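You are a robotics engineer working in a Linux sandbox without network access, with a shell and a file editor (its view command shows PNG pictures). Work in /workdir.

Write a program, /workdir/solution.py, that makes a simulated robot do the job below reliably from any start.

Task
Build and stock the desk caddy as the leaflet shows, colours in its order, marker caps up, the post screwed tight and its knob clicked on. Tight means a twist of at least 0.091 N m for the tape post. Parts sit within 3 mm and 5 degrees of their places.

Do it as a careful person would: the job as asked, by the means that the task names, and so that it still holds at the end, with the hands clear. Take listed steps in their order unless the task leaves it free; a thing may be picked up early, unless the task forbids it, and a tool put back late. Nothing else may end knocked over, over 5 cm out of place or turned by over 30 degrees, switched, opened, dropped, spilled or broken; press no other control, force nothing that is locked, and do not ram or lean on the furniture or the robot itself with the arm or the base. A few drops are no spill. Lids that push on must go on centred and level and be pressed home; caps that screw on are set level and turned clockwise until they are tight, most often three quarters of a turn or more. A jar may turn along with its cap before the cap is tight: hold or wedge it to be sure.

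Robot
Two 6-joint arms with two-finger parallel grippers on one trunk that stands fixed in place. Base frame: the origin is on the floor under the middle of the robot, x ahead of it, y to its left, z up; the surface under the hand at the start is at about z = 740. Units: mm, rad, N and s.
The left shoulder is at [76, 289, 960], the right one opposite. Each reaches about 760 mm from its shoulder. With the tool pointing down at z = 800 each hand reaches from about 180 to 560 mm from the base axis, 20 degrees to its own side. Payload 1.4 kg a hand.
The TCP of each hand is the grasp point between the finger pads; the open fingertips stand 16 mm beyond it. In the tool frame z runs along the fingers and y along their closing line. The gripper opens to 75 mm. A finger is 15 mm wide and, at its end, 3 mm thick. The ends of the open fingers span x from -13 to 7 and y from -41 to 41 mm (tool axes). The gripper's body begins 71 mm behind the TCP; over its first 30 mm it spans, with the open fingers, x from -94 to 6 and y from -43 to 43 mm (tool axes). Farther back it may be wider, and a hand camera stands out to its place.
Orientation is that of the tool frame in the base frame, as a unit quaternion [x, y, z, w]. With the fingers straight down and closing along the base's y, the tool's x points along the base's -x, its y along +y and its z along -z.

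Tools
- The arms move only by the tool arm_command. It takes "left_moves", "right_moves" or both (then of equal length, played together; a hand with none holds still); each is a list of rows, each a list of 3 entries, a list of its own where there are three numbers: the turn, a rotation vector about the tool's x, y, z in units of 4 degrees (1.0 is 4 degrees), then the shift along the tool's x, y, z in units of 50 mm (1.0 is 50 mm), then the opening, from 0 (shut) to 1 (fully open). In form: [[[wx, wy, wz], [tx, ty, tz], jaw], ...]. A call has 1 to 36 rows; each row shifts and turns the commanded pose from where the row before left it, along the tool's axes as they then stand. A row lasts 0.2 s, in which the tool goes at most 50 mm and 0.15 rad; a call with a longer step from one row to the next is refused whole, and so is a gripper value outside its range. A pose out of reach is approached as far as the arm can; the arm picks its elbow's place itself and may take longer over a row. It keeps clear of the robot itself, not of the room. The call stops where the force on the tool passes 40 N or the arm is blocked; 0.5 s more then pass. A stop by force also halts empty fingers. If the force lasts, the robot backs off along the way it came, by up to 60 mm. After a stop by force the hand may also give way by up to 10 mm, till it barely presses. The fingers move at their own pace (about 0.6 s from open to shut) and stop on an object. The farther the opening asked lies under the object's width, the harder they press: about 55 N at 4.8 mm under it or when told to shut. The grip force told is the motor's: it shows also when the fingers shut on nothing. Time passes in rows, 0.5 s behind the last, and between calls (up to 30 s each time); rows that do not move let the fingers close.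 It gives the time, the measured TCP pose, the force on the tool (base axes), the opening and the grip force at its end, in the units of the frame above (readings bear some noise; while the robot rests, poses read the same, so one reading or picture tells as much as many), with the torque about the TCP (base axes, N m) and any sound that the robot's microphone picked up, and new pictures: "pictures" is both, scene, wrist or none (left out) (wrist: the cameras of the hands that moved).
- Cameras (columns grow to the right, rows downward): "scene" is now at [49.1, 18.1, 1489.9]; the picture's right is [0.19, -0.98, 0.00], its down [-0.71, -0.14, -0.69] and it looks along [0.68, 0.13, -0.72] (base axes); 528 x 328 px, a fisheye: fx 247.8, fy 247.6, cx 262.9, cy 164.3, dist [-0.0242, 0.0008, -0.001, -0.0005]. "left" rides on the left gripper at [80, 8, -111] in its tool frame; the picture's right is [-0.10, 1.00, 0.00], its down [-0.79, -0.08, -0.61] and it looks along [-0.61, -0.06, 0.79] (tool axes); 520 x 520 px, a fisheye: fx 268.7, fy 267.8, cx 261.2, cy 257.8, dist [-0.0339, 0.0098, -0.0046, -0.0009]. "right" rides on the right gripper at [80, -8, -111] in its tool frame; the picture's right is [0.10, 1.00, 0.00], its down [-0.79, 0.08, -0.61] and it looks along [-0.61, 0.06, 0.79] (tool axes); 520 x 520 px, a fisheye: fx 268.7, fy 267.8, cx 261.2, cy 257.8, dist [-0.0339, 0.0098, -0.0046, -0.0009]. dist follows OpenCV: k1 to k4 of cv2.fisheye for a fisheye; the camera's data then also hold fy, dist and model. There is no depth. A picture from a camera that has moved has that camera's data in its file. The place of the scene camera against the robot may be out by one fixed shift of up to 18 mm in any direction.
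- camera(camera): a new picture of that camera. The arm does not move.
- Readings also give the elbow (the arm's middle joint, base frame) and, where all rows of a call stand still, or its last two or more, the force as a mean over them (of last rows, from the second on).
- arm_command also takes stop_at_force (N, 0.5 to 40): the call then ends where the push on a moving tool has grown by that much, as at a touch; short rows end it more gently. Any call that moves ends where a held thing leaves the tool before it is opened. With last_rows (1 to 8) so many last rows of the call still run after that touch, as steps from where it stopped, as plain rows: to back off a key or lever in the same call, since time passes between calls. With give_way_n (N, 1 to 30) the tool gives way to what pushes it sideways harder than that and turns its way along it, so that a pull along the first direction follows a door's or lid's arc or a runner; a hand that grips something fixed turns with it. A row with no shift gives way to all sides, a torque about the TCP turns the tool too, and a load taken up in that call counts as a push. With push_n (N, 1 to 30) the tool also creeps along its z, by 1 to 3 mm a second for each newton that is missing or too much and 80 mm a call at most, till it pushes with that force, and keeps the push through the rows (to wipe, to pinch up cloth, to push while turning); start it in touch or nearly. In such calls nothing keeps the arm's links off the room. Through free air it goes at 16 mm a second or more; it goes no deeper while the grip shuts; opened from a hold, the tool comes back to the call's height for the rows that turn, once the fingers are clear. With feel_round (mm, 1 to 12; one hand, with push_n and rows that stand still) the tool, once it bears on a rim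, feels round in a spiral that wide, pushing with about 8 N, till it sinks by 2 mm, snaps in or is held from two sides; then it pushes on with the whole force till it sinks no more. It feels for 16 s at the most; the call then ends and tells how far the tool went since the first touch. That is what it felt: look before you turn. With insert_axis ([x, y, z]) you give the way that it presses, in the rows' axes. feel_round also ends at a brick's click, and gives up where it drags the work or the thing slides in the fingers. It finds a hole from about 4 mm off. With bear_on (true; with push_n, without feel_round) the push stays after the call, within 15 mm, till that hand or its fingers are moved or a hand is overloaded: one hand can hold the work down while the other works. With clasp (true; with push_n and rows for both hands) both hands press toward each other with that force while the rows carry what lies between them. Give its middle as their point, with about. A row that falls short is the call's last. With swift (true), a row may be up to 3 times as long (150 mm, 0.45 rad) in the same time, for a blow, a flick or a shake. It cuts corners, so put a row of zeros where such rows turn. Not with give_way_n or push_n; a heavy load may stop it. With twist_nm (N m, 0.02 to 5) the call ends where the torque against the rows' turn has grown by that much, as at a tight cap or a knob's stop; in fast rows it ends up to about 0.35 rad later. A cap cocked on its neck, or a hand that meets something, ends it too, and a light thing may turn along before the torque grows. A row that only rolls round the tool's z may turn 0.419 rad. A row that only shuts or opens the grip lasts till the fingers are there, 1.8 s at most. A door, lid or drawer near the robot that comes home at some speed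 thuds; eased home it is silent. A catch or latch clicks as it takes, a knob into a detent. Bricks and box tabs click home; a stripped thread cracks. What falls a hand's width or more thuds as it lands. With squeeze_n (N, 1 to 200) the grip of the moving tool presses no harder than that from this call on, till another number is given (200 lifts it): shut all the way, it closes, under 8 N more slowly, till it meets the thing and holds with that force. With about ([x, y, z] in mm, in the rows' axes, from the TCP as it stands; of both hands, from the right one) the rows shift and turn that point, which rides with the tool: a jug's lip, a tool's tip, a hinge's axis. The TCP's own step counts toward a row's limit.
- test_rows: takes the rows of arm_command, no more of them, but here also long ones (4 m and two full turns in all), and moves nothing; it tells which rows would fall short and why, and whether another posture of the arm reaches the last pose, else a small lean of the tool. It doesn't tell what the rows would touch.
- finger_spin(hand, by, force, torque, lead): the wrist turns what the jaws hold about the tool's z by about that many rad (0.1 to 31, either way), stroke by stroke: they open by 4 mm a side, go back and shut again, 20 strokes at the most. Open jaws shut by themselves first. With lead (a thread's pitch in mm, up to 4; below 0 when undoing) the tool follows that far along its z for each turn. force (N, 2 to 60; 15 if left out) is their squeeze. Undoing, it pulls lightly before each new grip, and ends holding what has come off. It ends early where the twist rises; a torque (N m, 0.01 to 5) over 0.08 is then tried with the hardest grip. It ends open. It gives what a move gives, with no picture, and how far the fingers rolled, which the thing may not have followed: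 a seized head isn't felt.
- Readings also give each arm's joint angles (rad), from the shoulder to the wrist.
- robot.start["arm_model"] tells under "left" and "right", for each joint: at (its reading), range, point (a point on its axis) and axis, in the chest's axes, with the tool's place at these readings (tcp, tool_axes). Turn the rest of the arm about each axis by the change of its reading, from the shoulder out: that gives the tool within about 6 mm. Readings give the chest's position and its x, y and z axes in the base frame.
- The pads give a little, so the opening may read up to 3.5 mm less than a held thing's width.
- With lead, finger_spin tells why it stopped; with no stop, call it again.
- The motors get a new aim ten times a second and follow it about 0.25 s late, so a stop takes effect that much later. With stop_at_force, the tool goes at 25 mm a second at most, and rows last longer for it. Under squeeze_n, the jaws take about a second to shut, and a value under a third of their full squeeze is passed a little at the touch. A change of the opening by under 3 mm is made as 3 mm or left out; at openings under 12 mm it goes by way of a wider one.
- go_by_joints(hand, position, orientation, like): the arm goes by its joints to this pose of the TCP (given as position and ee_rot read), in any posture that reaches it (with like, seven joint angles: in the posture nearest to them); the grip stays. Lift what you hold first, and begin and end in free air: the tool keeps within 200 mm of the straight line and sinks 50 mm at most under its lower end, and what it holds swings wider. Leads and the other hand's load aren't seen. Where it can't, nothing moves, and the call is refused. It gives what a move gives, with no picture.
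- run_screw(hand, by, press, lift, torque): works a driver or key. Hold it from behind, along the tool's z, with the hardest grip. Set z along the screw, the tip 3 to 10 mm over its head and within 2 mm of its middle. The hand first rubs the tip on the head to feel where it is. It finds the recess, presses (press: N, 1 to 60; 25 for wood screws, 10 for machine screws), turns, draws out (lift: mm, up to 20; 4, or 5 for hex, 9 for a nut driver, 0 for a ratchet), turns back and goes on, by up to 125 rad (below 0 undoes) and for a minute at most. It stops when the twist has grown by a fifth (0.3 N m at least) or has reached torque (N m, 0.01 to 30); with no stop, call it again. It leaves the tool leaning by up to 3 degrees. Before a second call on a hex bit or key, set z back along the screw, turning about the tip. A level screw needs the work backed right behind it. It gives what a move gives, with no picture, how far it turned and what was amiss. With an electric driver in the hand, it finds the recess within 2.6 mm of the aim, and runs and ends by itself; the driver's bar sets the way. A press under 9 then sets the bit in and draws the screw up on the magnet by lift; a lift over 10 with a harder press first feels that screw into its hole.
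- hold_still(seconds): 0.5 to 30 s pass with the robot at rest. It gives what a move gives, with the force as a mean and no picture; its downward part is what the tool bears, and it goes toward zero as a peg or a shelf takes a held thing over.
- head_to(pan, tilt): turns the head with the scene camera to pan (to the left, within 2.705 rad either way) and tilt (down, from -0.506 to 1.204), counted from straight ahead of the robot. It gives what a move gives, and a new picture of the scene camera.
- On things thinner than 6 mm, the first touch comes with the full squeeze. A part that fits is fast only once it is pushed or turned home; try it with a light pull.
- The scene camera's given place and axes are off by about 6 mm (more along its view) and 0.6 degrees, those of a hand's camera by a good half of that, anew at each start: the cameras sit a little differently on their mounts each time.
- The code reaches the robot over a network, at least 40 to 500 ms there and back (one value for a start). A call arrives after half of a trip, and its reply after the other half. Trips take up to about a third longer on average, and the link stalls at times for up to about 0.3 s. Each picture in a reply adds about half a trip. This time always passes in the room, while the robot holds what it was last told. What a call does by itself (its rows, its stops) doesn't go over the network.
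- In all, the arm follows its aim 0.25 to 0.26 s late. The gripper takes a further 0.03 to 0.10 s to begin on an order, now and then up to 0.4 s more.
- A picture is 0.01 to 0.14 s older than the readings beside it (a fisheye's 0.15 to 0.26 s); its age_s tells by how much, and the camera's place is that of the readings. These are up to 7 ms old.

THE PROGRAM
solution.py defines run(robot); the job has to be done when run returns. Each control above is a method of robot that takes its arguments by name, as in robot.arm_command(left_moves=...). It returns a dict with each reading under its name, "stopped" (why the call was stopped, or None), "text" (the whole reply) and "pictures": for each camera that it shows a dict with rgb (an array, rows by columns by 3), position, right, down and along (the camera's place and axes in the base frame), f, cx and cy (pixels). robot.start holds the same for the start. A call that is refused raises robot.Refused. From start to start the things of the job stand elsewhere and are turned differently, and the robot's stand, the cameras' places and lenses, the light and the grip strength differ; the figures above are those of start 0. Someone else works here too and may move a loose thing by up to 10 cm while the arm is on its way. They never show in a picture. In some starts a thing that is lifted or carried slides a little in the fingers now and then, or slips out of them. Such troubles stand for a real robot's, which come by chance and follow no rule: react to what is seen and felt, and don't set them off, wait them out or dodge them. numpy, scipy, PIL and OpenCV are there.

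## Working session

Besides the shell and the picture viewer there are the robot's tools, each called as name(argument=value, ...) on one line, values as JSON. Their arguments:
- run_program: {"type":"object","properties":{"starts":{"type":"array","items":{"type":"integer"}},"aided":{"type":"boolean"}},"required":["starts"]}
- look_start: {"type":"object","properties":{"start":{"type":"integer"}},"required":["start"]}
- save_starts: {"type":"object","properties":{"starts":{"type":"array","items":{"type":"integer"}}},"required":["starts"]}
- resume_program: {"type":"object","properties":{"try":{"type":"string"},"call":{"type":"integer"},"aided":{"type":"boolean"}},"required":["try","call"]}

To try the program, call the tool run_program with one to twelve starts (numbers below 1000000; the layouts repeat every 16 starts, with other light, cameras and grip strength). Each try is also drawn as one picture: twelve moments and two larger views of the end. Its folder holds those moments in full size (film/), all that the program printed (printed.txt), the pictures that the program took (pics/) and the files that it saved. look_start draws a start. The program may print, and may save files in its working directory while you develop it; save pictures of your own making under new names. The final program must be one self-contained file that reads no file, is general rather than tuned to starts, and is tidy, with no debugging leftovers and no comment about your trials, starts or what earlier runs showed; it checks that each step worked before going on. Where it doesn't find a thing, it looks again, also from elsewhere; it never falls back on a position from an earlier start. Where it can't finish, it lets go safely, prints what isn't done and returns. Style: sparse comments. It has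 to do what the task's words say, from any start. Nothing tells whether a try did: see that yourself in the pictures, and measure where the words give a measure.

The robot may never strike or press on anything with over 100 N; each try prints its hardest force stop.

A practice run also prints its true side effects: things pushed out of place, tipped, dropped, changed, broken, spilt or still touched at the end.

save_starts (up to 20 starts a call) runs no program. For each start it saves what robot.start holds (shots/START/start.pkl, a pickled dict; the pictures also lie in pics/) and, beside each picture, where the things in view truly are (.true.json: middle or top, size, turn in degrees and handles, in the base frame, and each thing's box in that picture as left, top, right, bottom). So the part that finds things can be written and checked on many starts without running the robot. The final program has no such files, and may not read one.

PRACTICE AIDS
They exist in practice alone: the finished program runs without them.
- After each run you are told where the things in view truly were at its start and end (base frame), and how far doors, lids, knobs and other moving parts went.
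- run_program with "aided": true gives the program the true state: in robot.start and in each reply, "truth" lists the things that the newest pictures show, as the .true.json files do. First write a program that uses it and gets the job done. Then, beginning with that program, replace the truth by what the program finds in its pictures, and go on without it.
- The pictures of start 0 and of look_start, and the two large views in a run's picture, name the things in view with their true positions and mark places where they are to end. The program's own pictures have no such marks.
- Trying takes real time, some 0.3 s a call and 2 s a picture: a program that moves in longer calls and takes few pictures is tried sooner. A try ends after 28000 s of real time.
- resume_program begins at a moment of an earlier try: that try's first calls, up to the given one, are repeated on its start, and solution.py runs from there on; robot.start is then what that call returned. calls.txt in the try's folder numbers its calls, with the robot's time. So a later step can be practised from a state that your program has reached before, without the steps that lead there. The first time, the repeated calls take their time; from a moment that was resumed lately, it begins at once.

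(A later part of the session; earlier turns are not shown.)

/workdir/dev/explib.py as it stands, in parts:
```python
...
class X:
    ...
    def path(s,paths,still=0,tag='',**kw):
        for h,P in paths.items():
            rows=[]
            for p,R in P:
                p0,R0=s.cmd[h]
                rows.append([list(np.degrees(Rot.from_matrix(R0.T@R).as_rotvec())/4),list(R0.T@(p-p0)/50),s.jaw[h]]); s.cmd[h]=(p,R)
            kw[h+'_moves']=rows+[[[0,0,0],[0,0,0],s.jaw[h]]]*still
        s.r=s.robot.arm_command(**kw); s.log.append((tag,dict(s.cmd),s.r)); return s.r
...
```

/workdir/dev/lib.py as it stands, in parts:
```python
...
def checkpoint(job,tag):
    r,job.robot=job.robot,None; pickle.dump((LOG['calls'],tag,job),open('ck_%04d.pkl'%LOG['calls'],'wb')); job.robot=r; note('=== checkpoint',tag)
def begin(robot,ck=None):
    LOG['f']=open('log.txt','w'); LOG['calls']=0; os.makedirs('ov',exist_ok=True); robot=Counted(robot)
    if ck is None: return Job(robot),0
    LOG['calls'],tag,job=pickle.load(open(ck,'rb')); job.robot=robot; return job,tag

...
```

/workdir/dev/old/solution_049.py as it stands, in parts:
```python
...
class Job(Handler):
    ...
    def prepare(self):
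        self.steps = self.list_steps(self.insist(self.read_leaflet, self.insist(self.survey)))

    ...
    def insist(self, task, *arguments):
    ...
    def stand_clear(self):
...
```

View /workdir/tmp/a.png

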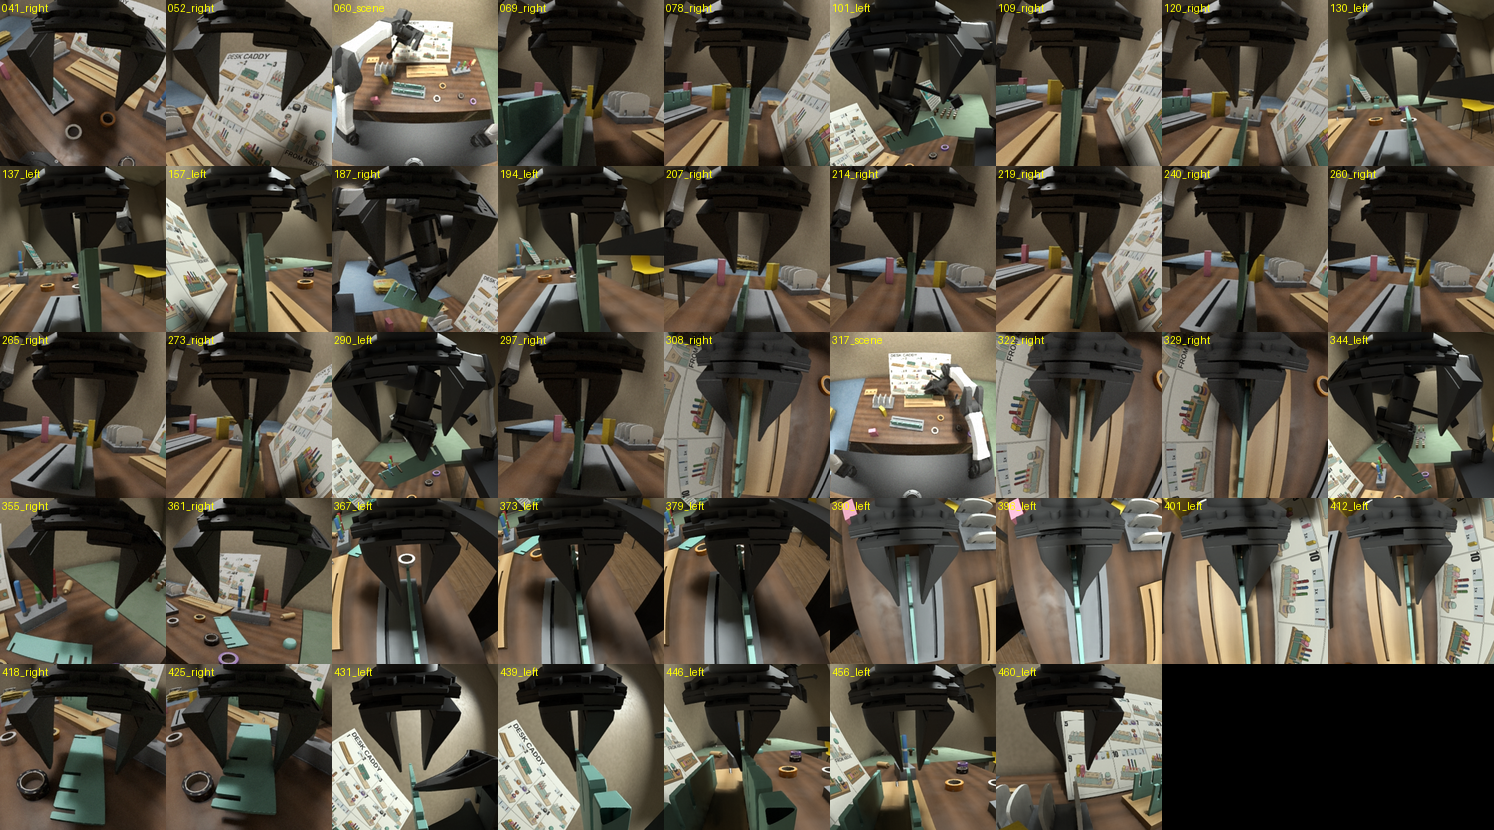

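View /workdir/tmp/b.png

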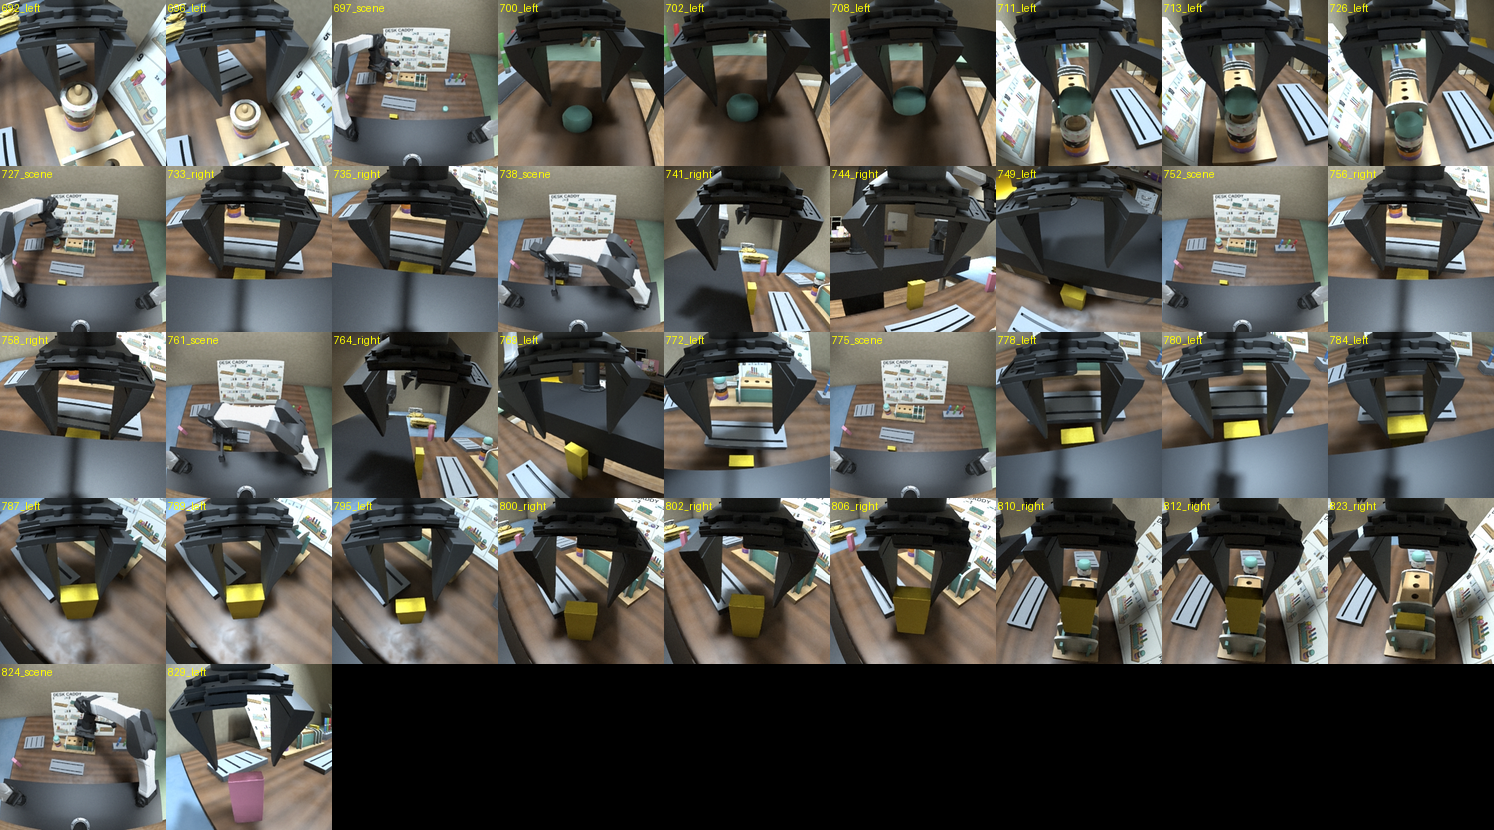

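```bash
cd /workdir; cmp solution.py dev/old/solution_049.py && cat > solution.py <<'EOF'
import sys; sys.path.insert(0,'/workdir/dev')
from lib import *
def run(robot):
    job,first=begin(robot); job.prepare()
    for i in range(2):
        job.insist(job.take_step,i); checkpoint(job,i+1)
    job.stand_clear()
EOF
```

```text
(no output)
```

run_program(starts=[327,343,359,375])

```text
start 327: the program ran to its end; ended at 368 s after 126 calls; force stops 0; side effects: none; picture: runs/051_start327/film.png
truly, at the start (base frame, mm): caddy base middle [544.0, -81.0, 753.0], turned -87.0 degrees; long caddy wall middle [367.0, 44.0, 772.0], turned -98.0 degrees; long caddy wall middle [409.0, 38.0, 772.0], turned -98.0 degrees; caddy cross wall middle [549.0, 266.0, 777.0], turned -3.0 degrees; caddy cross wall middle [547.0, 228.0, 777.0], turned -3.0 degrees; caddy cross wall middle [545.0, 190.0, 777.0], turned -3.0 degrees; caddy cross wall middle [544.0, 152.0, 777.0], turned -3.0 degrees; marker plate middle [647.0, 325.0, 748.0], turned 90.0 degrees; red felt marker middle [551.0, -367.0, 805.0], turned -78.0 degrees; blue felt marker middle [532.0, -277.0, 805.0], turned -78.0 degrees; green felt marker middle [542.0, -322.0, 805.0], turned -78.0 degrees; yellow memo block middle [455.0, 193.0, 779.0], turned 136.0 degrees; pink memo block middle [305.0, 233.0, 779.0], turned -168.0 degrees; purple tape roll middle [313.0, -372.0, 747.0], turned 59.0 degrees; orange tape roll middle [426.0, -177.0, 747.0], turned -135.0 degrees; black tape roll middle [355.0, -293.0, 747.0], turned 63.0 degrees
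truly, at the end (base frame, mm): caddy base middle [548.0, -80.0, 753.0], turned -87.0 degrees; long caddy wall middle [521.0, -44.0, 775.0], turned -87.0 degrees; long caddy wall middle [575.0, -41.0, 776.0], turned -87.0 degrees; caddy cross wall middle [549.0, 266.0, 777.0], turned -3.0 degrees; caddy cross wall middle [547.0, 228.0, 777.0], turned -3.0 degrees; caddy cross wall middle [545.0, 190.0, 777.0], turned -3.0 degrees; caddy cross wall middle [544.0, 152.0, 777.0], turned -3.0 degrees; marker plate middle [647.0, 325.0, 748.0], turned 90.0 degrees; red felt marker middle [551.0, -367.0, 805.0], turned -78.0 degrees; blue felt marker middle [532.0, -277.0, 805.0], turned -78.0 degrees; green felt marker middle [542.0, -322.0, 805.0], turned -78.0 degrees; yellow memo block middle [455.0, 193.0, 779.0], turned 136.0 degrees; pink memo block middle [305.0, 233.0, 779.0], turned -168.0 degrees; purple tape roll middle [313.0, -372.0, 747.0], turned 59.0 degrees; orange tape roll middle [426.0, -177.0, 747.0], turned -135.0 degrees; black tape roll middle [355.0, -293.0, 747.0], turned 63.0 degrees

start 343: the program ran to its end; ended at 576 s after 185 calls; force stops 0; side effects: none; picture: runs/051_start343/film.png
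truly, at the start (base frame, mm): caddy base middle [544.0, -81.0, 753.0], turned -87.0 degrees; long caddy wall middle [367.0, 44.0, 772.0], turned -98.0 degrees; long caddy wall middle [409.0, 38.0, 772.0], turned -98.0 degrees; caddy cross wall middle [549.0, 266.0, 777.0], turned -3.0 degrees; caddy cross wall middle [547.0, 228.0, 777.0], turned -3.0 degrees; caddy cross wall middle [545.0, 190.0, 777.0], turned -3.0 degrees; caddy cross wall middle [544.0, 152.0, 777.0], turned -3.0 degrees; marker plate middle [647.0, 325.0, 748.0], turned 90.0 degrees; red felt marker middle [551.0, -367.0, 805.0], turned -78.0 degrees; blue felt marker middle [532.0, -277.0, 805.0], turned -78.0 degrees; green felt marker middle [542.0, -322.0, 805.0], turned -78.0 degrees; yellow memo block middle [455.0, 193.0, 779.0], turned 136.0 degrees; pink memo block middle [305.0, 233.0, 779.0], turned -168.0 degrees; purple tape roll middle [313.0, -372.0, 747.0], turned 59.0 degrees; orange tape roll middle [426.0, -177.0, 747.0], turned -135.0 degrees; black tape roll middle [355.0, -293.0, 747.0], turned 63.0 degrees
truly, at the end (base frame, mm): caddy base middle [553.0, -80.0, 753.0], turned -88.0 degrees; long caddy wall middle [527.0, -44.0, 775.0], turned -88.0 degrees; long caddy wall middle [580.0, -41.0, 776.0], turned -88.0 degrees; caddy cross wall middle [549.0, 266.0, 777.0], turned -3.0 degrees; caddy cross wall middle [547.0, 228.0, 777.0], turned -3.0 degrees; caddy cross wall middle [545.0, 190.0, 777.0], turned -3.0 degrees; caddy cross wall middle [544.0, 152.0, 777.0], turned -3.0 degrees; marker plate middle [647.0, 325.0, 748.0], turned 90.0 degrees; red felt marker middle [551.0, -367.0, 805.0], turned -78.0 degrees; blue felt marker middle [532.0, -277.0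, 805.0], turned -78.0 degrees; green felt marker middle [542.0, -322.0, 805.0], turned -78.0 degrees; yellow memo block middle [455.0, 193.0, 779.0], turned 136.0 degrees; pink memo block middle [305.0, 233.0, 779.0], turned -168.0 degrees; purple tape roll middle [313.0, -372.0, 747.0], turned 59.0 degrees; orange tape roll middle [426.0, -177.0, 747.0], turned -135.0 degrees; black tape roll middle [355.0, -293.0, 747.0], turned 63.0 degrees

start 359: the program ran to its end; ended at 750 s after 317 calls; force stops 0; side effects: none; picture: runs/051_start359/film.png
truly, at the start (base frame, mm): caddy base middle [544.0, -81.0, 753.0], turned -87.0 degrees; long caddy wall middle [367.0, 44.0, 772.0], turned -98.0 degrees; long caddy wall middle [409.0, 38.0, 772.0], turned -98.0 degrees; caddy cross wall middle [549.0, 266.0, 777.0], turned -3.0 degrees; caddy cross wall middle [547.0, 228.0, 777.0], turned -3.0 degrees; caddy cross wall middle [545.0, 190.0, 777.0], turned -3.0 degrees; caddy cross wall middle [544.0, 152.0, 777.0], turned -3.0 degrees; marker plate middle [647.0, 325.0, 748.0], turned 90.0 degrees; red felt marker middle [551.0, -367.0, 805.0], turned -78.0 degrees; blue felt marker middle [532.0, -277.0, 805.0], turned -78.0 degrees; green felt marker middle [542.0, -322.0, 805.0], turned -78.0 degrees; yellow memo block middle [455.0, 193.0, 779.0], turned 136.0 degrees; pink memo block middle [305.0, 233.0, 779.0], turned -168.0 degrees; purple tape roll middle [313.0, -372.0, 747.0], turned 59.0 degrees; orange tape roll middle [426.0, -177.0, 747.0], turned -135.0 degrees; black tape roll middle [355.0, -293.0, 747.0], turned 63.0 degrees
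truly, at the end (base frame, mm): caddy base middle [551.0, -79.0, 753.0], turned -87.0 degrees; long caddy wall middle [525.0, -43.0, 775.0], turned -87.0 degrees; long caddy wall middle [578.0, -40.0, 776.0], turned -87.0 degrees; caddy cross wall middle [549.0, 266.0, 777.0], turned -3.0 degrees; caddy cross wall middle [547.0, 228.0, 777.0], turned -3.0 degrees; caddy cross wall middle [545.0, 190.0, 777.0], turned -3.0 degrees; caddy cross wall middle [544.0, 152.0, 777.0], turned -3.0 degrees; marker plate middle [647.0, 325.0, 748.0], turned 90.0 degrees; red felt marker middle [551.0, -367.0, 805.0], turned -78.0 degrees; blue felt marker middle [532.0, -277.0, 805.0], turned -78.0 degrees; green felt marker middle [542.0, -322.0, 805.0], turned -78.0 degrees; yellow memo block middle [455.0, 193.0, 779.0], turned 136.0 degrees; pink memo block middle [305.0, 233.0, 779.0], turned -168.0 degrees; purple tape roll middle [313.0, -372.0, 747.0], turned 59.0 degrees; orange tape roll middle [426.0, -177.0, 747.0], turned -135.0 degrees; black tape roll middle [355.0, -293.0, 747.0], turned 63.0 degrees

start 375: the program ran to its end; ended at 239 s after 90 calls; force stops 0; side effects: none; picture: runs/051_start375/film.png
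truly, at the start (base frame, mm): caddy base middle [544.0, -81.0, 753.0], turned -87.0 degrees; long caddy wall middle [367.0, 44.0, 772.0], turned -98.0 degrees; long caddy wall middle [409.0, 38.0, 772.0], turned -98.0 degrees; caddy cross wall middle [549.0, 266.0, 777.0], turned -3.0 degrees; caddy cross wall middle [547.0, 228.0, 777.0], turned -3.0 degrees; caddy cross wall middle [545.0, 190.0, 777.0], turned -3.0 degrees; caddy cross wall middle [544.0, 152.0, 777.0], turned -3.0 degrees; marker plate middle [647.0, 325.0, 748.0], turned 90.0 degrees; red felt marker middle [551.0, -367.0, 805.0], turned -78.0 degrees; blue felt marker middle [532.0, -277.0, 805.0], turned -78.0 degrees; green felt marker middle [542.0, -322.0, 805.0], turned -78.0 degrees; yellow memo block middle [455.0, 193.0, 779.0], turned 136.0 degrees; pink memo block middle [305.0, 233.0, 779.0], turned -168.0 degrees; purple tape roll middle [313.0, -372.0, 747.0], turned 59.0 degrees; orange tape roll middle [426.0, -177.0, 747.0], turned -135.0 degrees; black tape roll middle [355.0, -293.0, 747.0], turned 63.0 degrees
truly, at the end (base frame, mm): caddy base middle [544.0, -79.0, 753.0], turned -87.0 degrees; long caddy wall middle [517.0, -43.0, 775.0], turned -87.0 degrees; long caddy wall middle [567.0, -40.0, 775.0], turned -87.0 degrees; caddy cross wall middle [549.0, 266.0, 777.0], turned -3.0 degrees; caddy cross wall middle [547.0, 228.0, 777.0], turned -3.0 degrees; caddy cross wall middle [545.0, 190.0, 777.0], turned -3.0 degrees; caddy cross wall middle [544.0, 152.0, 777.0], turned -3.0 degrees; marker plate middle [647.0, 325.0, 748.0], turned 90.0 degrees; red felt marker middle [551.0, -367.0, 805.0], turned -78.0 degrees; blue felt marker middle [532.0, -277.0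, 805.0], turned -78.0 degrees; green felt marker middle [542.0, -322.0, 805.0], turned -78.0 degrees; yellow memo block middle [455.0, 193.0, 779.0], turned 136.0 degrees; pink memo block middle [305.0, 233.0, 779.0], turned -168.0 degrees; purple tape roll middle [313.0, -372.0, 747.0], turned 59.0 degrees; orange tape roll middle [426.0, -177.0, 747.0], turned -135.0 degrees; black tape roll middle [355.0, -293.0, 747.0], turned 63.0 degrees
```

```bash
cd /workdir; cp dev/old/solution_049.py solution.py; for s in 327 343 359 375; do echo == $s; grep -a "plan \|TROUBLE\|touch\|level\|SHORT\|STOPPED\|second look\|seek\|seen\|released" runs/051_start$s/log.txt | cut -c1-135; done
```

```text
== 327
[34] plan long wall right 0.61 lean 50.00 (8.4 0.0 48.3) None 
[51]   touch -1.51 (3.5 0.7 3.0)
[54]   level (-1.5 0.2 -0.5 0.1 0.1 0.1) force (-10.2 -1.8 1.3)
[55]   seen (-0.6 0.2 -0.3 0.0 0.2 0.1) force (-7.9 -1.0 1.0)
[59]   released (0.4 -0.0 -3.3 -0.1 -1.2 0.3)
[59] TROUBLE the long wall does not sit right
[62] plan long wall right 0.65 lean 50.00 (8.4 0.0 48.3) None 
[78]   touch -0.14 (-3.1 -0.8 3.6)
[89]   level (-4.5 -0.7 5.7 -0.6 0.5 0.1) force (-7.8 -0.4 3.9)
[89] TROUBLE the long wall is not down in its groove
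[96]   second look <e0.89 c0.59 s0.86 n376> (1.8 0.1 -0.6 -0.0 0.4 -0.1)
[103]   second look <e0.89 c0.66 s0.87 n380> (0.3 -0.0 -0.1 0.0 0.0 -0.0)
[112]   touch -1.65 (1.0 -0.1 4.0)
[115]   level (-3.1 0.6 0.2 0.2 0.2 0.1) force (-0.3 1.4 3.3)
[116]   seen (-4.9 -0.1 -0.9 0.0 0.3 -0.2) force (-0.3 0.3 1.9)
[120]   released (0.2 -0.2 -2.9 0.0 -1.7 0.4)
== 343
[45] plan long wall right 0.75 lean 50.00 (8.4 0.0 48.3) None 
[64]   touch -3.07 (1.5 0.4 2.1)
[67]   level (0.3 0.6 0.5 0.1 -0.2 0.1) force (-8.7 -2.0 2.5)
[68]   seen (1.1 0.4 -0.5 0.2 0.3 -0.0) force (-8.8 -1.5 2.3)
[72]   released (0.1 0.2 -3.1 -0.1 -0.9 0.1)
[72] TROUBLE the long wall does not sit right
[75] plan long wall right 0.63 lean 50.00 (8.4 0.0 48.3) None 
[91]   touch -0.35 (0.4 -0.3 3.4)
[104]   level (-5.9 0.2 6.3 0.1 0.5 0.1) force (-6.4 -0.2 4.0)
[104] TROUBLE the long wall is not down in its groove
[111]   second look <e0.78 c0.75 s0.88 n386> (1.2 0.1 0.2 -0.1 0.8 -0.0)
[111] plan long wall right 0.89 lean 50.26 (7.8 -0.2 48.3) (380.7 32.6 744.8) 
[125]   released (-0.4 0.2 -2.1 -0.2 -0.9 0.1)
[125] plan long wall left 0.36 lean 50.00 (-2.4 0.0 48.3) None 
[143]   touch -2.87 (4.8 -2.1 1.7)
[150]   level (6.2 -0.6 9.0 -0.3 -1.3 -0.3) force (9.2 -4.5 4.7)
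[150] TROUBLE the long wall is not down in its groove
[157]   second look <e0.84 c0.84 s0.83 n364> (1.4 -0.1 2.2 0.1 0.8 0.0)
[164]   second look <e0.81 c0.86 s0.84 n372> (-0.7 -0.0 -1.2 0.0 -0.2 0.0)
[173]   touch 1.94 (-0.9 0.2 3.9)
[176]   level (0.9 0.2 -1.5 0.1 -0.2 0.2) force (-3.5 1.3 1.3)
[177]   seen (1.2 1.0 -1.4 0.3 1.0 0.4) force (-4.5 2.1 1.7)
[181]   released (-0.8 -0.3 0.5 -1.4 0.0 -0.4)
== 359
[34] plan long wall right 0.57 lean 50.00 (8.4 0.0 48.3) None 
[50]   touch -1.53 (-2.6 -2.0 2.9)
[53]   level (0.3 0.9 -0.5 0.2 -0.1 -0.2) force (-1.5 -0.1 2.0)
[54]   seen (-0.2 0.7 -0.5 0.3 -0.0 -0.2) force (-1.4 -0.1 1.9)
[58]   released (-0.2 0.1 -3.0 -0.4 -0.6 0.1)
[58] TROUBLE the long wall does not sit right
[61] plan long wall right 0.67 lean 50.00 (8.4 0.0 48.3) None 
[78]   touch -3.52 (2.7 -0.7 3.4)
[93]   level (-5.3 0.9 8.2 0.3 0.7 0.2) force (0.9 1.8 3.9)
[93] TROUBLE the long wall is not down in its groove
[100]   second look <e0.78 c0.77 s0.87 n381> (4.7 0.3 3.2 -0.1 0.2 -0.1)
[107]   second look <e0.79 c0.77 s0.88 n388> (0.2 0.0 -0.9 -0.0 -0.2 -0.0)
[116]   touch -4.24 (-3.5 -1.0 1.7)
[119]   level (-4.2 3.0 6.5 0.7 0.6 0.1) force (-6.6 -0.5 3.3)
[119] TROUBLE the long wall is not down in its groove
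[126]   second look <e0.78 c0.90 s0.87 n380> (5.0 0.1 3.4 -0.0 0.5 -0.1)
[135]   touch -3.80 (-1.7 -0.4 2.3)
[138]   level (-2.9 0.4 5.2 0.1 0.1 0.0) force (-8.1 -1.5 5.1)
[138] TROUBLE the long wall is not down in its groove
[145]   second look <e0.76 c0.83 s0.87 n380> (4.5 0.1 3.8 -0.0 0.8 -0.1)
[145] plan long wall right 2.00 lean 53.21 (7.9 -0.0 49.9) (429.9 40.3 744.8) 
[159]   released (-0.2 -0.1 -0.3 -0.2 0.0 -0.1)
[159] plan long wall right 1.46 lean 30.00 (6.5 0.0 49.9) None 
[168] plan long wall right 2.24 lean 30.65 (4.7 0.0 51.2) (429.9 38.8 745.6) 
[180]   released (-0.7 -0.1 -0.4 -0.1 0.1 0.0)
[180] plan long wall right 1.45 lean 30.00 (6.5 0.0 49.9) None 
[189] plan long wall right 2.23 lean 30.38 (4.8 -0.0 49.6) (429.5 38.8 745.6) 
[201]   released (0.3 -0.2 -1.6 -0.7 0.4 -0.0)
[201] plan long wall right 1.45 lean 30.00 (6.5 0.0 49.9) None 
[211] TROUBLE the long wall can't be had the right way
[218]   second look <e0.75 c0.79 s0.87 n362> (2.3 0.0 0.7 0.0 -0.0 -0.0)
[218] plan long wall right 1.99 lean 30.29 (4.2 0.0 50.5) (429.4 38.9 745.9) 
[236]   released (0.3 0.6 -1.3 -0.4 0.0 0.0)
[236] plan long wall right 1.45 lean 30.00 (6.5 0.0 49.9) None 
[245] plan long wall right 2.24 lean 30.47 (7.5 0.1 50.0) (429.4 38.6 746.4) 
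[257]   released (0.2 0.1 -1.1 -0.9 0.2 0.1)
[257] plan long wall right 1.45 lean 30.00 (6.5 0.0 49.9) None 
[266] plan long wall right 2.24 lean 30.31 (7.1 0.0 50.1) (429.6 38.6 746.6) 
[278]   released (0.2 0.6 -0.1 -0.8 -0.6 0.1)
[278] plan long wall right 1.45 lean 30.00 (6.5 0.0 49.9) None 
[287] TROUBLE the long wall can't be had the right way
[294]   second look <e0.74 c0.86 s0.88 n362> (2.2 0.0 1.4 0.0 -0.1 -0.0)
[303]   touch -3.31 (0.3 -0.4 2.3)
[306]   level (-1.6 -0.3 -1.1 -0.2 -0.1 -0.0) force (-6.0 -1.7 0.2)
[307]   seen (-3.3 -0.2 -1.5 -0.1 0.7 -0.1) force (-5.4 -1.8 1.2)
[311]   released (-0.0 -1.3 -0.2 -2.1 -1.2 0.8)
== 375
[34] plan long wall right 0.61 lean 50.00 (8.4 0.0 48.3) None 
[51]   touch -0.88 (-0.3 0.3 2.7)
[54]   level (-1.2 0.8 -0.1 0.2 -0.1 -0.1) force (4.8 1.3 3.2)
[55]   seen (0.6 0.7 1.2 -0.0 0.4 -0.2) force (3.9 1.2 2.7)
[59]   released (0.1 0.2 -2.8 -0.3 -0.9 0.1)
[60] plan long wall right 1.53 lean 30.00 (6.5 0.0 49.9) None 
[76]   touch -1.94 (1.7 0.6 2.6)
[79]   level (-0.3 0.5 -0.5 0.4 -0.4 -0.0) force (-5.2 -0.5 2.0)
[80]   seen (-1.2 0.6 -1.1 0.3 0.2 0.2) force (-4.1 -1.5 1.9)
[84]   released (0.9 0.4 -0.7 -0.1 -1.3 0.3)
```

```bash
cd /workdir; awk -F'[][]' '$2>=54 && $2<=170' runs/051_start359/log.txt | cut -c1-165 | grep -av "settle\|stage\|width" | head -90; ls runs/051_start359/ov | grep jpg | tr '\n' ' '
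```

```text
[54]   seen (-0.2 0.7 -0.5 0.3 -0.0 -0.2) force (-1.4 -0.1 1.9)
[58]   sight long wall <e0.66 c0.92 s0.70 n237>
[58]   released (-0.2 0.1 -3.0 -0.4 -0.6 0.1)
[58] TROUBLE the long wall does not sit right
[61] plan long wall right 0.67 lean 50.00 (8.4 0.0 48.3) None 
[64]   sight long wall <e0.71 c0.86 s0.70 n237>
[66]   sight long wall <e0.66 c0.50 s0.75 n227>
[68]   at grasp (0.6 0.1 0.3 0.1 0.1 0.1)
[74]   sight base <e0.86 c0.60 s0.60 n372>
[74]   approach <e0.81 c0.50 s0.42 n113> (1.5 -1.2 15.6 -0.3 -0.1 -0.3) grip (0.2 -0.1 -0.3 0.2 0.6 0.0)
[76]   sight base <e0.85 c0.57 s0.65 n402>
[76]   approach <e0.71 c0.50 s0.41 n111> (0.1 -2.9 -0.0 -0.5 -0.1 0.1) grip (0.2 -0.2 -0.3 0.2 0.5 0.0)
[77]   ready (-0.1 -2.1 -1.3 -0.5 -0.1 0.0)
[78]   touch -3.52 (2.7 -0.7 3.4)
[80]   entry 6.00 (-3.4 -3.0 6.8) (-8.9 -2.6 1.9)
[81]   entry 6.00 (-4.7 -2.9 6.3) (-7.1 -1.2 2.4)
[82]   entry 6.00 (-4.0 -3.5 5.2) (-7.1 -1.5 2.2)
[83]   entry 6.00 (-2.9 -1.8 6.3) (0.2 -0.2 1.7)
[84]   entry 6.00 (-3.3 -1.9 4.6) (-7.3 -2.2 1.5)
[85]   entry 6.00 (-2.7 -2.2 4.3) (-14.4 -2.9 1.2)
[86]   entry 6.00 (-2.6 -1.2 5.0) (0.1 -0.8 2.7)
[87]   entry 6.00 (-2.3 -0.8 3.7) (-7.3 -2.7 2.1)
[88]   entry 6.00 (-2.3 -1.4 4.2) (-11.6 -3.3 0.3)
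[89]   entry 6.00 (-2.0 0.3 4.3) (-0.9 -0.6 2.3)
[90]   entry 6.00 (-1.0 -0.8 3.2) (-8.9 -2.6 1.3)
[91]   entry 6.00 (-1.7 0.8 4.1) (8.5 1.6 3.2)
[92]   entry 6.00 (-1.7 0.2 2.8) (-10.4 -2.6 1.1)
[93]   level (-5.3 0.9 8.2 0.3 0.7 0.2) force (0.9 1.8 3.9)
[93] TROUBLE the long wall is not down in its groove
[100]   second look <e0.78 c0.77 s0.87 n381> (4.7 0.3 3.2 -0.1 0.2 -0.1)
[100] === checkpoint 1
[107]   second look <e0.79 c0.77 s0.88 n388> (0.2 0.0 -0.9 -0.0 -0.2 -0.0)
[112]   sight base <e0.40 c0.43 s0.38 n239>
[112]   approach <e0.93 c0.50 s0.51 n135> (-4.9 -8.3 10.5 -0.5 -1.1 0.1) grip (0.1 -0.1 -0.3 0.2 1.3 0.1)
[114]   sight base <e0.66 c0.38 s0.23 n143>
[114]   approach <e0.94 c0.50 s0.50 n129> (-0.8 1.6 -0.7 0.5 -0.5 -0.4) grip (0.1 -0.0 -0.2 0.2 1.3 0.0)
[115]   ready (1.6 0.9 -1.7 -0.2 -0.6 -0.0)
[116]   touch -4.24 (-3.5 -1.0 1.7)
[118]   entry 6.00 (0.3 -0.4 -1.2) (-5.7 -1.2 0.9)
[119]   level (-4.2 3.0 6.5 0.7 0.6 0.1) force (-6.6 -0.5 3.3)
[119] TROUBLE the long wall is not down in its groove
[126]   second look <e0.78 c0.90 s0.87 n380> (5.0 0.1 3.4 -0.0 0.5 -0.1)
[131]   sight base <e0.54 c0.40 s0.33 n204>
[131]   approach <e0.94 c0.50 s0.48 n124> (0.9 -0.6 12.7 -0.3 -1.2 -0.8) grip (-0.0 -0.1 -0.6 0.2 2.6 0.0)
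[133]   sight base <e0.49 c0.39 s0.34 n210>
[133]   approach <e0.94 c0.50 s0.49 n123> (2.1 -2.7 -1.7 0.0 -0.1 0.2) grip (-0.1 -0.1 -0.8 0.2 2.4 0.1)
[134]   ready (1.1 -2.7 -1.8 -0.5 -0.2 0.1)
[135]   touch -3.80 (-1.7 -0.4 2.3)
[137]   entry 6.00 (-0.0 0.2 -1.0) (-6.7 -1.7 1.3)
[138]   level (-2.9 0.4 5.2 0.1 0.1 0.0) force (-8.1 -1.5 5.1)
[138] TROUBLE the long wall is not down in its groove
[145]   second look <e0.76 c0.83 s0.87 n380> (4.5 0.1 3.8 -0.0 0.8 -0.1)
[145] plan long wall right 2.00 lean 53.21 (7.9 -0.0 49.9) (429.9 40.3 744.8) 
[150]   sight long rack <e0.99 c0.79 s0.69 n397>
[150]   approach <e0.91 c0.50 s0.48 n129> (-3.9 1.4 11.2 0.3 2.0 0.1) grip (0.4 0.2 0.4 0.3 4.6 -0.1)
[152]   sight long rack <e0.95 c0.70 s0.73 n420>
[152]   approach <e0.85 c0.50 s0.50 n126> (-2.2 2.1 -2.4 0.4 0.9 -0.0) grip (0.5 0.2 0.6 0.3 4.8 -0.1)
[153]   ready (-0.7 0.3 -1.0 0.2 -0.0 -0.1)
[154]   entry 11.30 (-0.7 0.5 3.3) (-0.8 0.3 2.0)
[155]   down (-0.8 0.2 -0.7 0.3 0.2 -0.1) force (-0.8 0.2 4.2)
[159]   sight long wall <e0.65 c0.83 s0.67 n232>
[159]   released (-0.2 -0.1 -0.3 -0.2 0.0 -0.1)
[159] plan long wall right 1.46 lean 30.00 (6.5 0.0 49.9) None 
[162]   sight long wall <e0.80 c0.75 s0.78 n240>
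[164]   sight long wall <e0.77 c0.86 s0.78 n243>
[165]   at grasp (-1.0 0.8 -0.6 -0.2 0.0 -0.0)
[168] plan long wall right 2.24 lean 30.65 (4.7 0.0 51.2) (429.9 38.8 745.6) 
0005.jpg 0008.jpg 0011.jpg 0014.jpg 0017.jpg 0022.jpg 0025.jpg 0028.jpg 0031.jpg 0034.jpg 0037.jpg 0039.jpg 0043.jpg 0046.jpg 0048.jpg 0054.jpg 0058.jpg 0061.jpg 0064.jpg 0066.jpg 0071.jpg 0074.jpg 0076.jpg 0100.jpg 0107.jpg 0112.jpg 0114.jpg 0126.jpg 0131.jpg 0133.jpg 0145.jpg 0150.jpg 0152.jpg 0159.jpg 0162.jpg 0164.jpg 0168.jpg 0171.jpg 0173.jpg 0180.jpg 0183.jpg 0185.jpg 0189.jpg 0192.jpg 0194.jpg 0201.jpg 0204.jpg 0206.jpg 0211.jpg 0218.jpg 0223.jpg 0225.jpg 0236.jpg 0239.jpg 0241.jpg 0245.jpg 0248.jpg 0250.jpg 0257.jpg 0260.jpg 0262.jpg 0266.jpg 0269.jpg 0271.jpg 0278.jpg 0281.jpg 0283.jpg 0287.jpg 0294.jpg 0299.jpg 0301.jpg 0307.jpg 0311.jpg 
```

```bash
cd /workdir; md5sum solution.py dev/old/solution_049.py; wc -l solution.py dev/src/*; ls runs | tail -20; diff -r dev/src dev/old/src_049 && echo same
```

```text
d2a631ab873fa951ccbafd40ccc22c2a  solution.py
d2a631ab873fa951ccbafd40ccc22c2a  dev/old/solution_049.py
  2531 solution.py
   272 dev/src/a_geom.py
   177 dev/src/b_parts.py
    66 dev/src/c_kin.py
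   132 dev/src/d_picture.py
   299 dev/src/e_world.py
   149 dev/src/f_arm.py
   234 dev/src/g_search.py
   307 dev/src/h_plan.py
   152 dev/src/i_rig.py
   212 dev/src/j_lookout.py
   332 dev/src/k_handler.py
   221 dev/src/l_job.py
  5084 total
049_start308
049_start309
049_start310
049_start311
050_start312
050_start313
050_start314
050_start315
050_start320
050_start321
050_start323
050_start324
050_start326
050_start327
050_start329
050_start331
051_start327
051_start343
051_start359
051_start375
Only in dev/src: a_geom.py
Only in dev/src: b_parts.py
Only in dev/src: c_kin.py
Only in dev/src: d_picture.py
Only in dev/src: e_world.py
Only in dev/src: f_arm.py
Only in dev/src: g_search.py
Only in dev/src: h_plan.py
Only in dev/src: i_rig.py
Only in dev/src: j_lookout.py
Only in dev/src: k_handler.py
Only in dev/src: l_job.py
```

```bash
cd /workdir; cat dev/src/l_job.py
```

```text
# ---------------------------------------------------------------- the job

PLATE_X, PLATE_Z = GROOVE_X + (SLOTS[2] + SLOTS[3]) / 2, GROOVE_FLOOR + WALL_TOP - 6.3
POST_Z, THREAD = BASE_TOP - POST_FOOT, 4.3
Step = namedtuple("Step", "kind colour site insert slide", defaults=[0.0])
ATTEMPTS, FELT_HOME = 13, ("long wall", "knob")


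class Job(Handler):
    def __init__(self, robot):
        super().__init__(robot)
        self.steps, self.placed = [], {}
        self.screwed, self.home = 0.0, set()

    def run(self):
        try:
            self.prepare()
            checkpoint(self, 0)  #D
            self.build()
        except (Trouble, self.robot.Refused) as trouble:
            print("Giving up:", trouble)
        self.stand_clear()
        undone = [" ".join(filter(None, step[1::-1])) for i, step in enumerate(self.steps) if i not in self.placed]
        print("Not done: " + (", ".join(undone) or "everything") if undone or not self.steps else "The caddy is built and stocked.")

    def prepare(self):
        if self.steps: return  #D
        self.steps = self.list_steps(self.insist(self.read_leaflet, self.insist(self.survey)))

    def build(self):
        for _ in range(3):
            for i in range(len(self.steps)):
                if i not in self.placed:
                    self.insist(self.take_step, i)
                    checkpoint(self, i + 1)  #D
            self.insist(self.check_caddy)
            if len(self.placed) == len(self.steps):
                return

    def insist(self, task, *arguments):
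        self.forget_mishaps()
        for self.attempt in range(ATTEMPTS):
            try:
                if self.attempt:
                    self.recover()
                return task(*arguments)
            except Trouble as trouble:
                note("TROUBLE", trouble)  #D
                self.note_mishap()
                if self.attempt == ATTEMPTS - 1:
                    raise

    def stand_clear(self):
        def clear(arm):
            self.recover()
            if arm.held:
                self.let_go(arm, self.attempt < 2)
            self.step_aside(arm)
        for arm in self.arms:
            try:
                self.insist(clear, arm)
            except (Trouble, self.robot.Refused) as trouble:
                print(f"The {arm.name} hand is not clear:", trouble)

    def take_step(self, i):
        step = self.steps[i]
        things = [thing for thing in self.things(step.kind, step.colour) if thing not in self.placed.values()]
        for arm in self.arms:
            if arm.held:
                with suppress(Trouble):
                    self.second_look(arm)
            if arm.held and self.attempt == 8:
                self.lay_down(arm)
        if not any(arm.held for arm in self.arms):
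            self.keep_track()
        for thing in [self.base] + [t.root() for t in things] + things:
            if not thing.known:
                self.find_again(thing, [step.site] * (thing in things))
        there = [thing for thing in things if thing.parent is self.base and step.site.holds(thing, 3 + LEEWAY.get(step.kind, 0))]
        thing = there[0] if there and (step.kind not in FELT_HOME or there[0] in self.home) else self.install(step, things)
        if step.kind == "post":
            self.screw_tight(thing)
        self.placed[i] = thing

    def install(self, step, things):
        arm, site = self.fetch(things, step.site.raised(step.slide), afresh=self.attempt % 3 == 2)
        thing = arm.held
        self.home.discard(thing)
        step.insert(arm, site)
        self.home.add(thing)
        site = site.raised(-step.slide)
        self.release(arm, site)
        if not site.holds(thing, 3 + LEEWAY.get(thing.kind, 0)):
            raise Trouble(f"the {thing} does not sit right")
        return thing

    def check_caddy(self):
        """Looks at the caddy from several sides; what no view bears out counts as not placed."""
        doubts = {}
        for arm, tool in self.views(self.base.centre() + 40 * Z, 3):
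            self.travel(arm, tool)
            self.sight(arm, self.base, loose(3, 0, 0, 2))
            for i, thing in self.placed.items():
                if thing.match and thing.match.share > 0.3:
                    doubts[i] = doubts.get(i, True) and not thing.match.fits
            note("final", *[f"{thing.kind[:4]}:{thing.match.edges:.2f}/{thing.match.share:.1f}" for thing in self.placed.values() if thing.match])  #D
        note("doubts", [str(self.placed[i]) for i in doubts if doubts[i]])  #D
        for i in doubts:
            if doubts[i]:
                self.placed.pop(i).known = False
        note("errors", *[np.array(self.steps[i].site.error(thing)) for i, thing in self.placed.items()])  #D

    def corner_first(self, arm, site):
        """Sets one corner of a long wall into its groove, slides it to the end and lets the rest follow."""
        end = -np.sign(apply(inverse(arm.held.local), arm.camera.local[:3, 3])[0])
        depth, corner = site.top, 93.5 * end * X

        def cornered(inward, aside, height, tilt):
            return shifted(turned(np.eye(4), end * tilt * DEG * Y, corner), (-end * inward, aside, height))
        self.approach(arm, site, cornered(5, 0, depth + OVER, 3.5))
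        # The camera sees the wall edge-on and tells its height poorly, so the corner feels for the base beside the groove.
        aside = -9 * np.sign(site.local[1, 3])
        self.guide(arm, site, [cornered(5, aside * t, depth + OVER, 3.5) for t in (0.4, 0.8, 1)]
                   + [cornered(5, aside, depth + height, 3.5) for height in np.linspace(OVER, -7, 10)])
        error = (apply(site.offset(arm.held), corner) - corner)[2] - depth
        note("  touch", error, arm.force)  #D
        arm.held.local = shifted(arm.held.local, -error * arm.pose()[2, :3])
        self.guide(arm, site, [cornered(5, aside * t, depth + height, 3.5) for t, height in ((1, 0), (1, 3), (0.6, 3), (0.3, 3), (0.1, 3), (0, 2.5))])
        self.enter(arm, site, depth, "y", cornered(5, 0, 0, 3.5), corner)
        self.guide(arm, site, [cornered(inward, 0, -0.5, 3.5) for inward in np.linspace(4, -3.5, 7)]
                   + [cornered(-3.5 + 2.5 * t, 0.8 * np.sin(8 * np.pi * t), -3 * t, 3.5 * (1 - t)) for t in np.linspace(0, 1, 25)])
        self.report(arm, site, "level")  #D
        if site.offset(arm.held)[2, 3] > 2:
            raise Trouble("the long wall is not down in its groove")
        self.check_seat(arm, site)

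    def straight_in(self, arm, site):
        self.lower(arm, site)
        self.check_seat(arm, site)

    def let_slide(self, arm, site):
        """For a thing whose seat lies too deep for the fingers: it slides the last bit down the post or between the walls."""
        self.lower(arm, site, 2)
        self.line(arm, site.pose() @ inverse(arm.held.local), free=False)

    def click_on(self, arm, site):
        self.sounds = ""
        self.lower(arm, site, -2)
        q = arm.angles()
        for newtons in range(6, 48, 4):
            pressed = self.follow(arm, [q, q], False, newtons)
            self.report(arm, site, f"press {newtons}")  #D
            if "snap" in self.sounds or "click" in self.sounds:
                return
            if not pressed:
                break
        raise Trouble("the knob has not clicked")

    def stroke(self, arm, post, grasp, tools, piece, newtons, limit):
        """Grips the post, turns it till the twist passes a limit, lets go and turns back; gives the twists on the way."""
        foot, twists = post.pose()[:3, 3], []
        self.sync(arm)
        self.settle(arm, shifted(tools[0], foot))
        self.shut_on(arm, post, grasp)
        foot = np.append(foot[:2], (arm.pose() @ inverse(grasp.tool))[2, 3])
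        self.trace(arm, shifted(tools[[0, 0]], foot), False, newtons)
        for i in range(1, len(tools), piece):
            self.trace(arm, shifted(tools[i:i + piece], foot), False, newtons)
            twists.append(arm.torque[2])
            aside = (apply(arm.pose(), PAD) - foot) * (1, 1, 0)
            if twists[-1] > limit or norm(aside) > 6:
                break
        note("  twists", np.array(twists) * 100, "aside", aside, "force", arm.force)  #D
        self.screwed -= rotvec(tools[:i + piece][-1, :3, :3] @ tools[0, :3, :3].T)[2]
        self.relax(arm)
        self.set_jaw(arm, grasp.opening)
        self.trace(arm, shifted(tools[:i + piece][::-1], foot + aside))
        post.loosen(loose(0.1, 0.7, 0.1, 0))
        self.base.loosen(loose(0, 0, 0, 5), foot)
        self.sight(arm, self.base, loose(3, 0, 0, 1))
        return twists

    def screw_tight(self, post):
        """Turns the post till two strokes running meet a firm twist. Pressing down keeps the base from turning along."""
        arm, grasp, tools = best_arc(self.arms, post)
        note("arc", arm.name, "lean", np.degrees(np.arccos(-grasp.tool[2, 2])), len(tools))  #D
        arm.jaw = grasp.opening
        self.travel(arm, shifted(tools[0], post.pose()[:3, 3] + 32 * Z))
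        self.sight(arm, self.base, loose(2, 0, 0, 1))
        free, firm = [0.08] * 3, 0
        for _ in range(60):
            limit = np.median(free) + 0.22
            before = yaw_of(self.base.pose())  #D
            twists = self.stroke(arm, post, grasp, tools, *((1, 15) if self.screwed > 600 * DEG else (3, 4)), limit)
            note("  post", post.local[:3, 3], "base", self.base.pose()[:3, 3], "dragged", wrap(before - yaw_of(self.base.pose())) / DEG, "screwed", self.screwed / DEG)  #D
            free += twists[:-3]
            firm = firm + 1 if twists[-1] > limit and (not firm or len(twists) < 4) else 0
            if firm == 2 and self.screwed > 270 * DEG:
                return self.line(arm, shifted(arm.pose(), 40 * Z), 8)
            if firm == 2:
                while self.screwed > -90 * DEG:
                    self.stroke(arm, post, grasp, tools[::-1], len(tools), 2, np.inf)
                self.screwed = 0.0
                raise Trouble("the post was cocked")
        raise Trouble("the post does not get tight")

    def list_steps(self, order):
        def at(x, y, z, *entries, yaw=0.0):
            return Site(self.base, flat(x, y, z, yaw), entries)
        far_first = sorted((GROOVE_Y, -GROOVE_Y), key=lambda y: -apply(self.base.pose(), y * Y)[0])
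        steps = [Step("long wall", None, at(GROOVE_X, y, GROOVE_FLOOR, (BASE_TOP - GROOVE_FLOOR, "y")), self.corner_first) for y in far_first]
        steps += [Step("cross wall", None, at(GROOVE_X + x, 0, BASE_TOP, (50.8, "x"), (25.6, "y"), yaw=np.pi / 2), self.straight_in) for x in SLOTS]
        steps.append(Step("plate", None, at(PLATE_X, 0, PLATE_Z, (21.3, "x"), (6.3, "y")), self.straight_in))
        steps.append(Step("post", None, at(STUD_X, 0, POST_Z + THREAD, (10, "xy")), self.straight_in))
        for i, colour in enumerate(order["roll"]):
            z = BASE_TOP + i * ROLL_HEIGHT
            steps.append(Step("roll", colour, at(STUD_X, 0, z, (POST_Z + POST_LENGTH - z, "xy")), *[(self.straight_in,), (self.let_slide, ROLL_HEIGHT)][i == 0]))
        steps.append(Step("knob", None, at(STUD_X, 0, POST_Z + POST_LENGTH, (10.5, "xy")), self.click_on))
        for colour, a, b in zip(order["memo"], SLOTS, SLOTS[1:]):
            steps.append(Step("memo", colour, at(GROOVE_X + (a + b) / 2, 0, BASE_TOP, (65.8, "x"), (50.8, "y")), self.let_slide, 16.0))
        return steps + [Step("marker", colour, at(PLATE_X + x, 0, BASE_TOP, (60.5, "xy")), self.straight_in) for colour, x in zip(order["marker"], HOLES)]
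```

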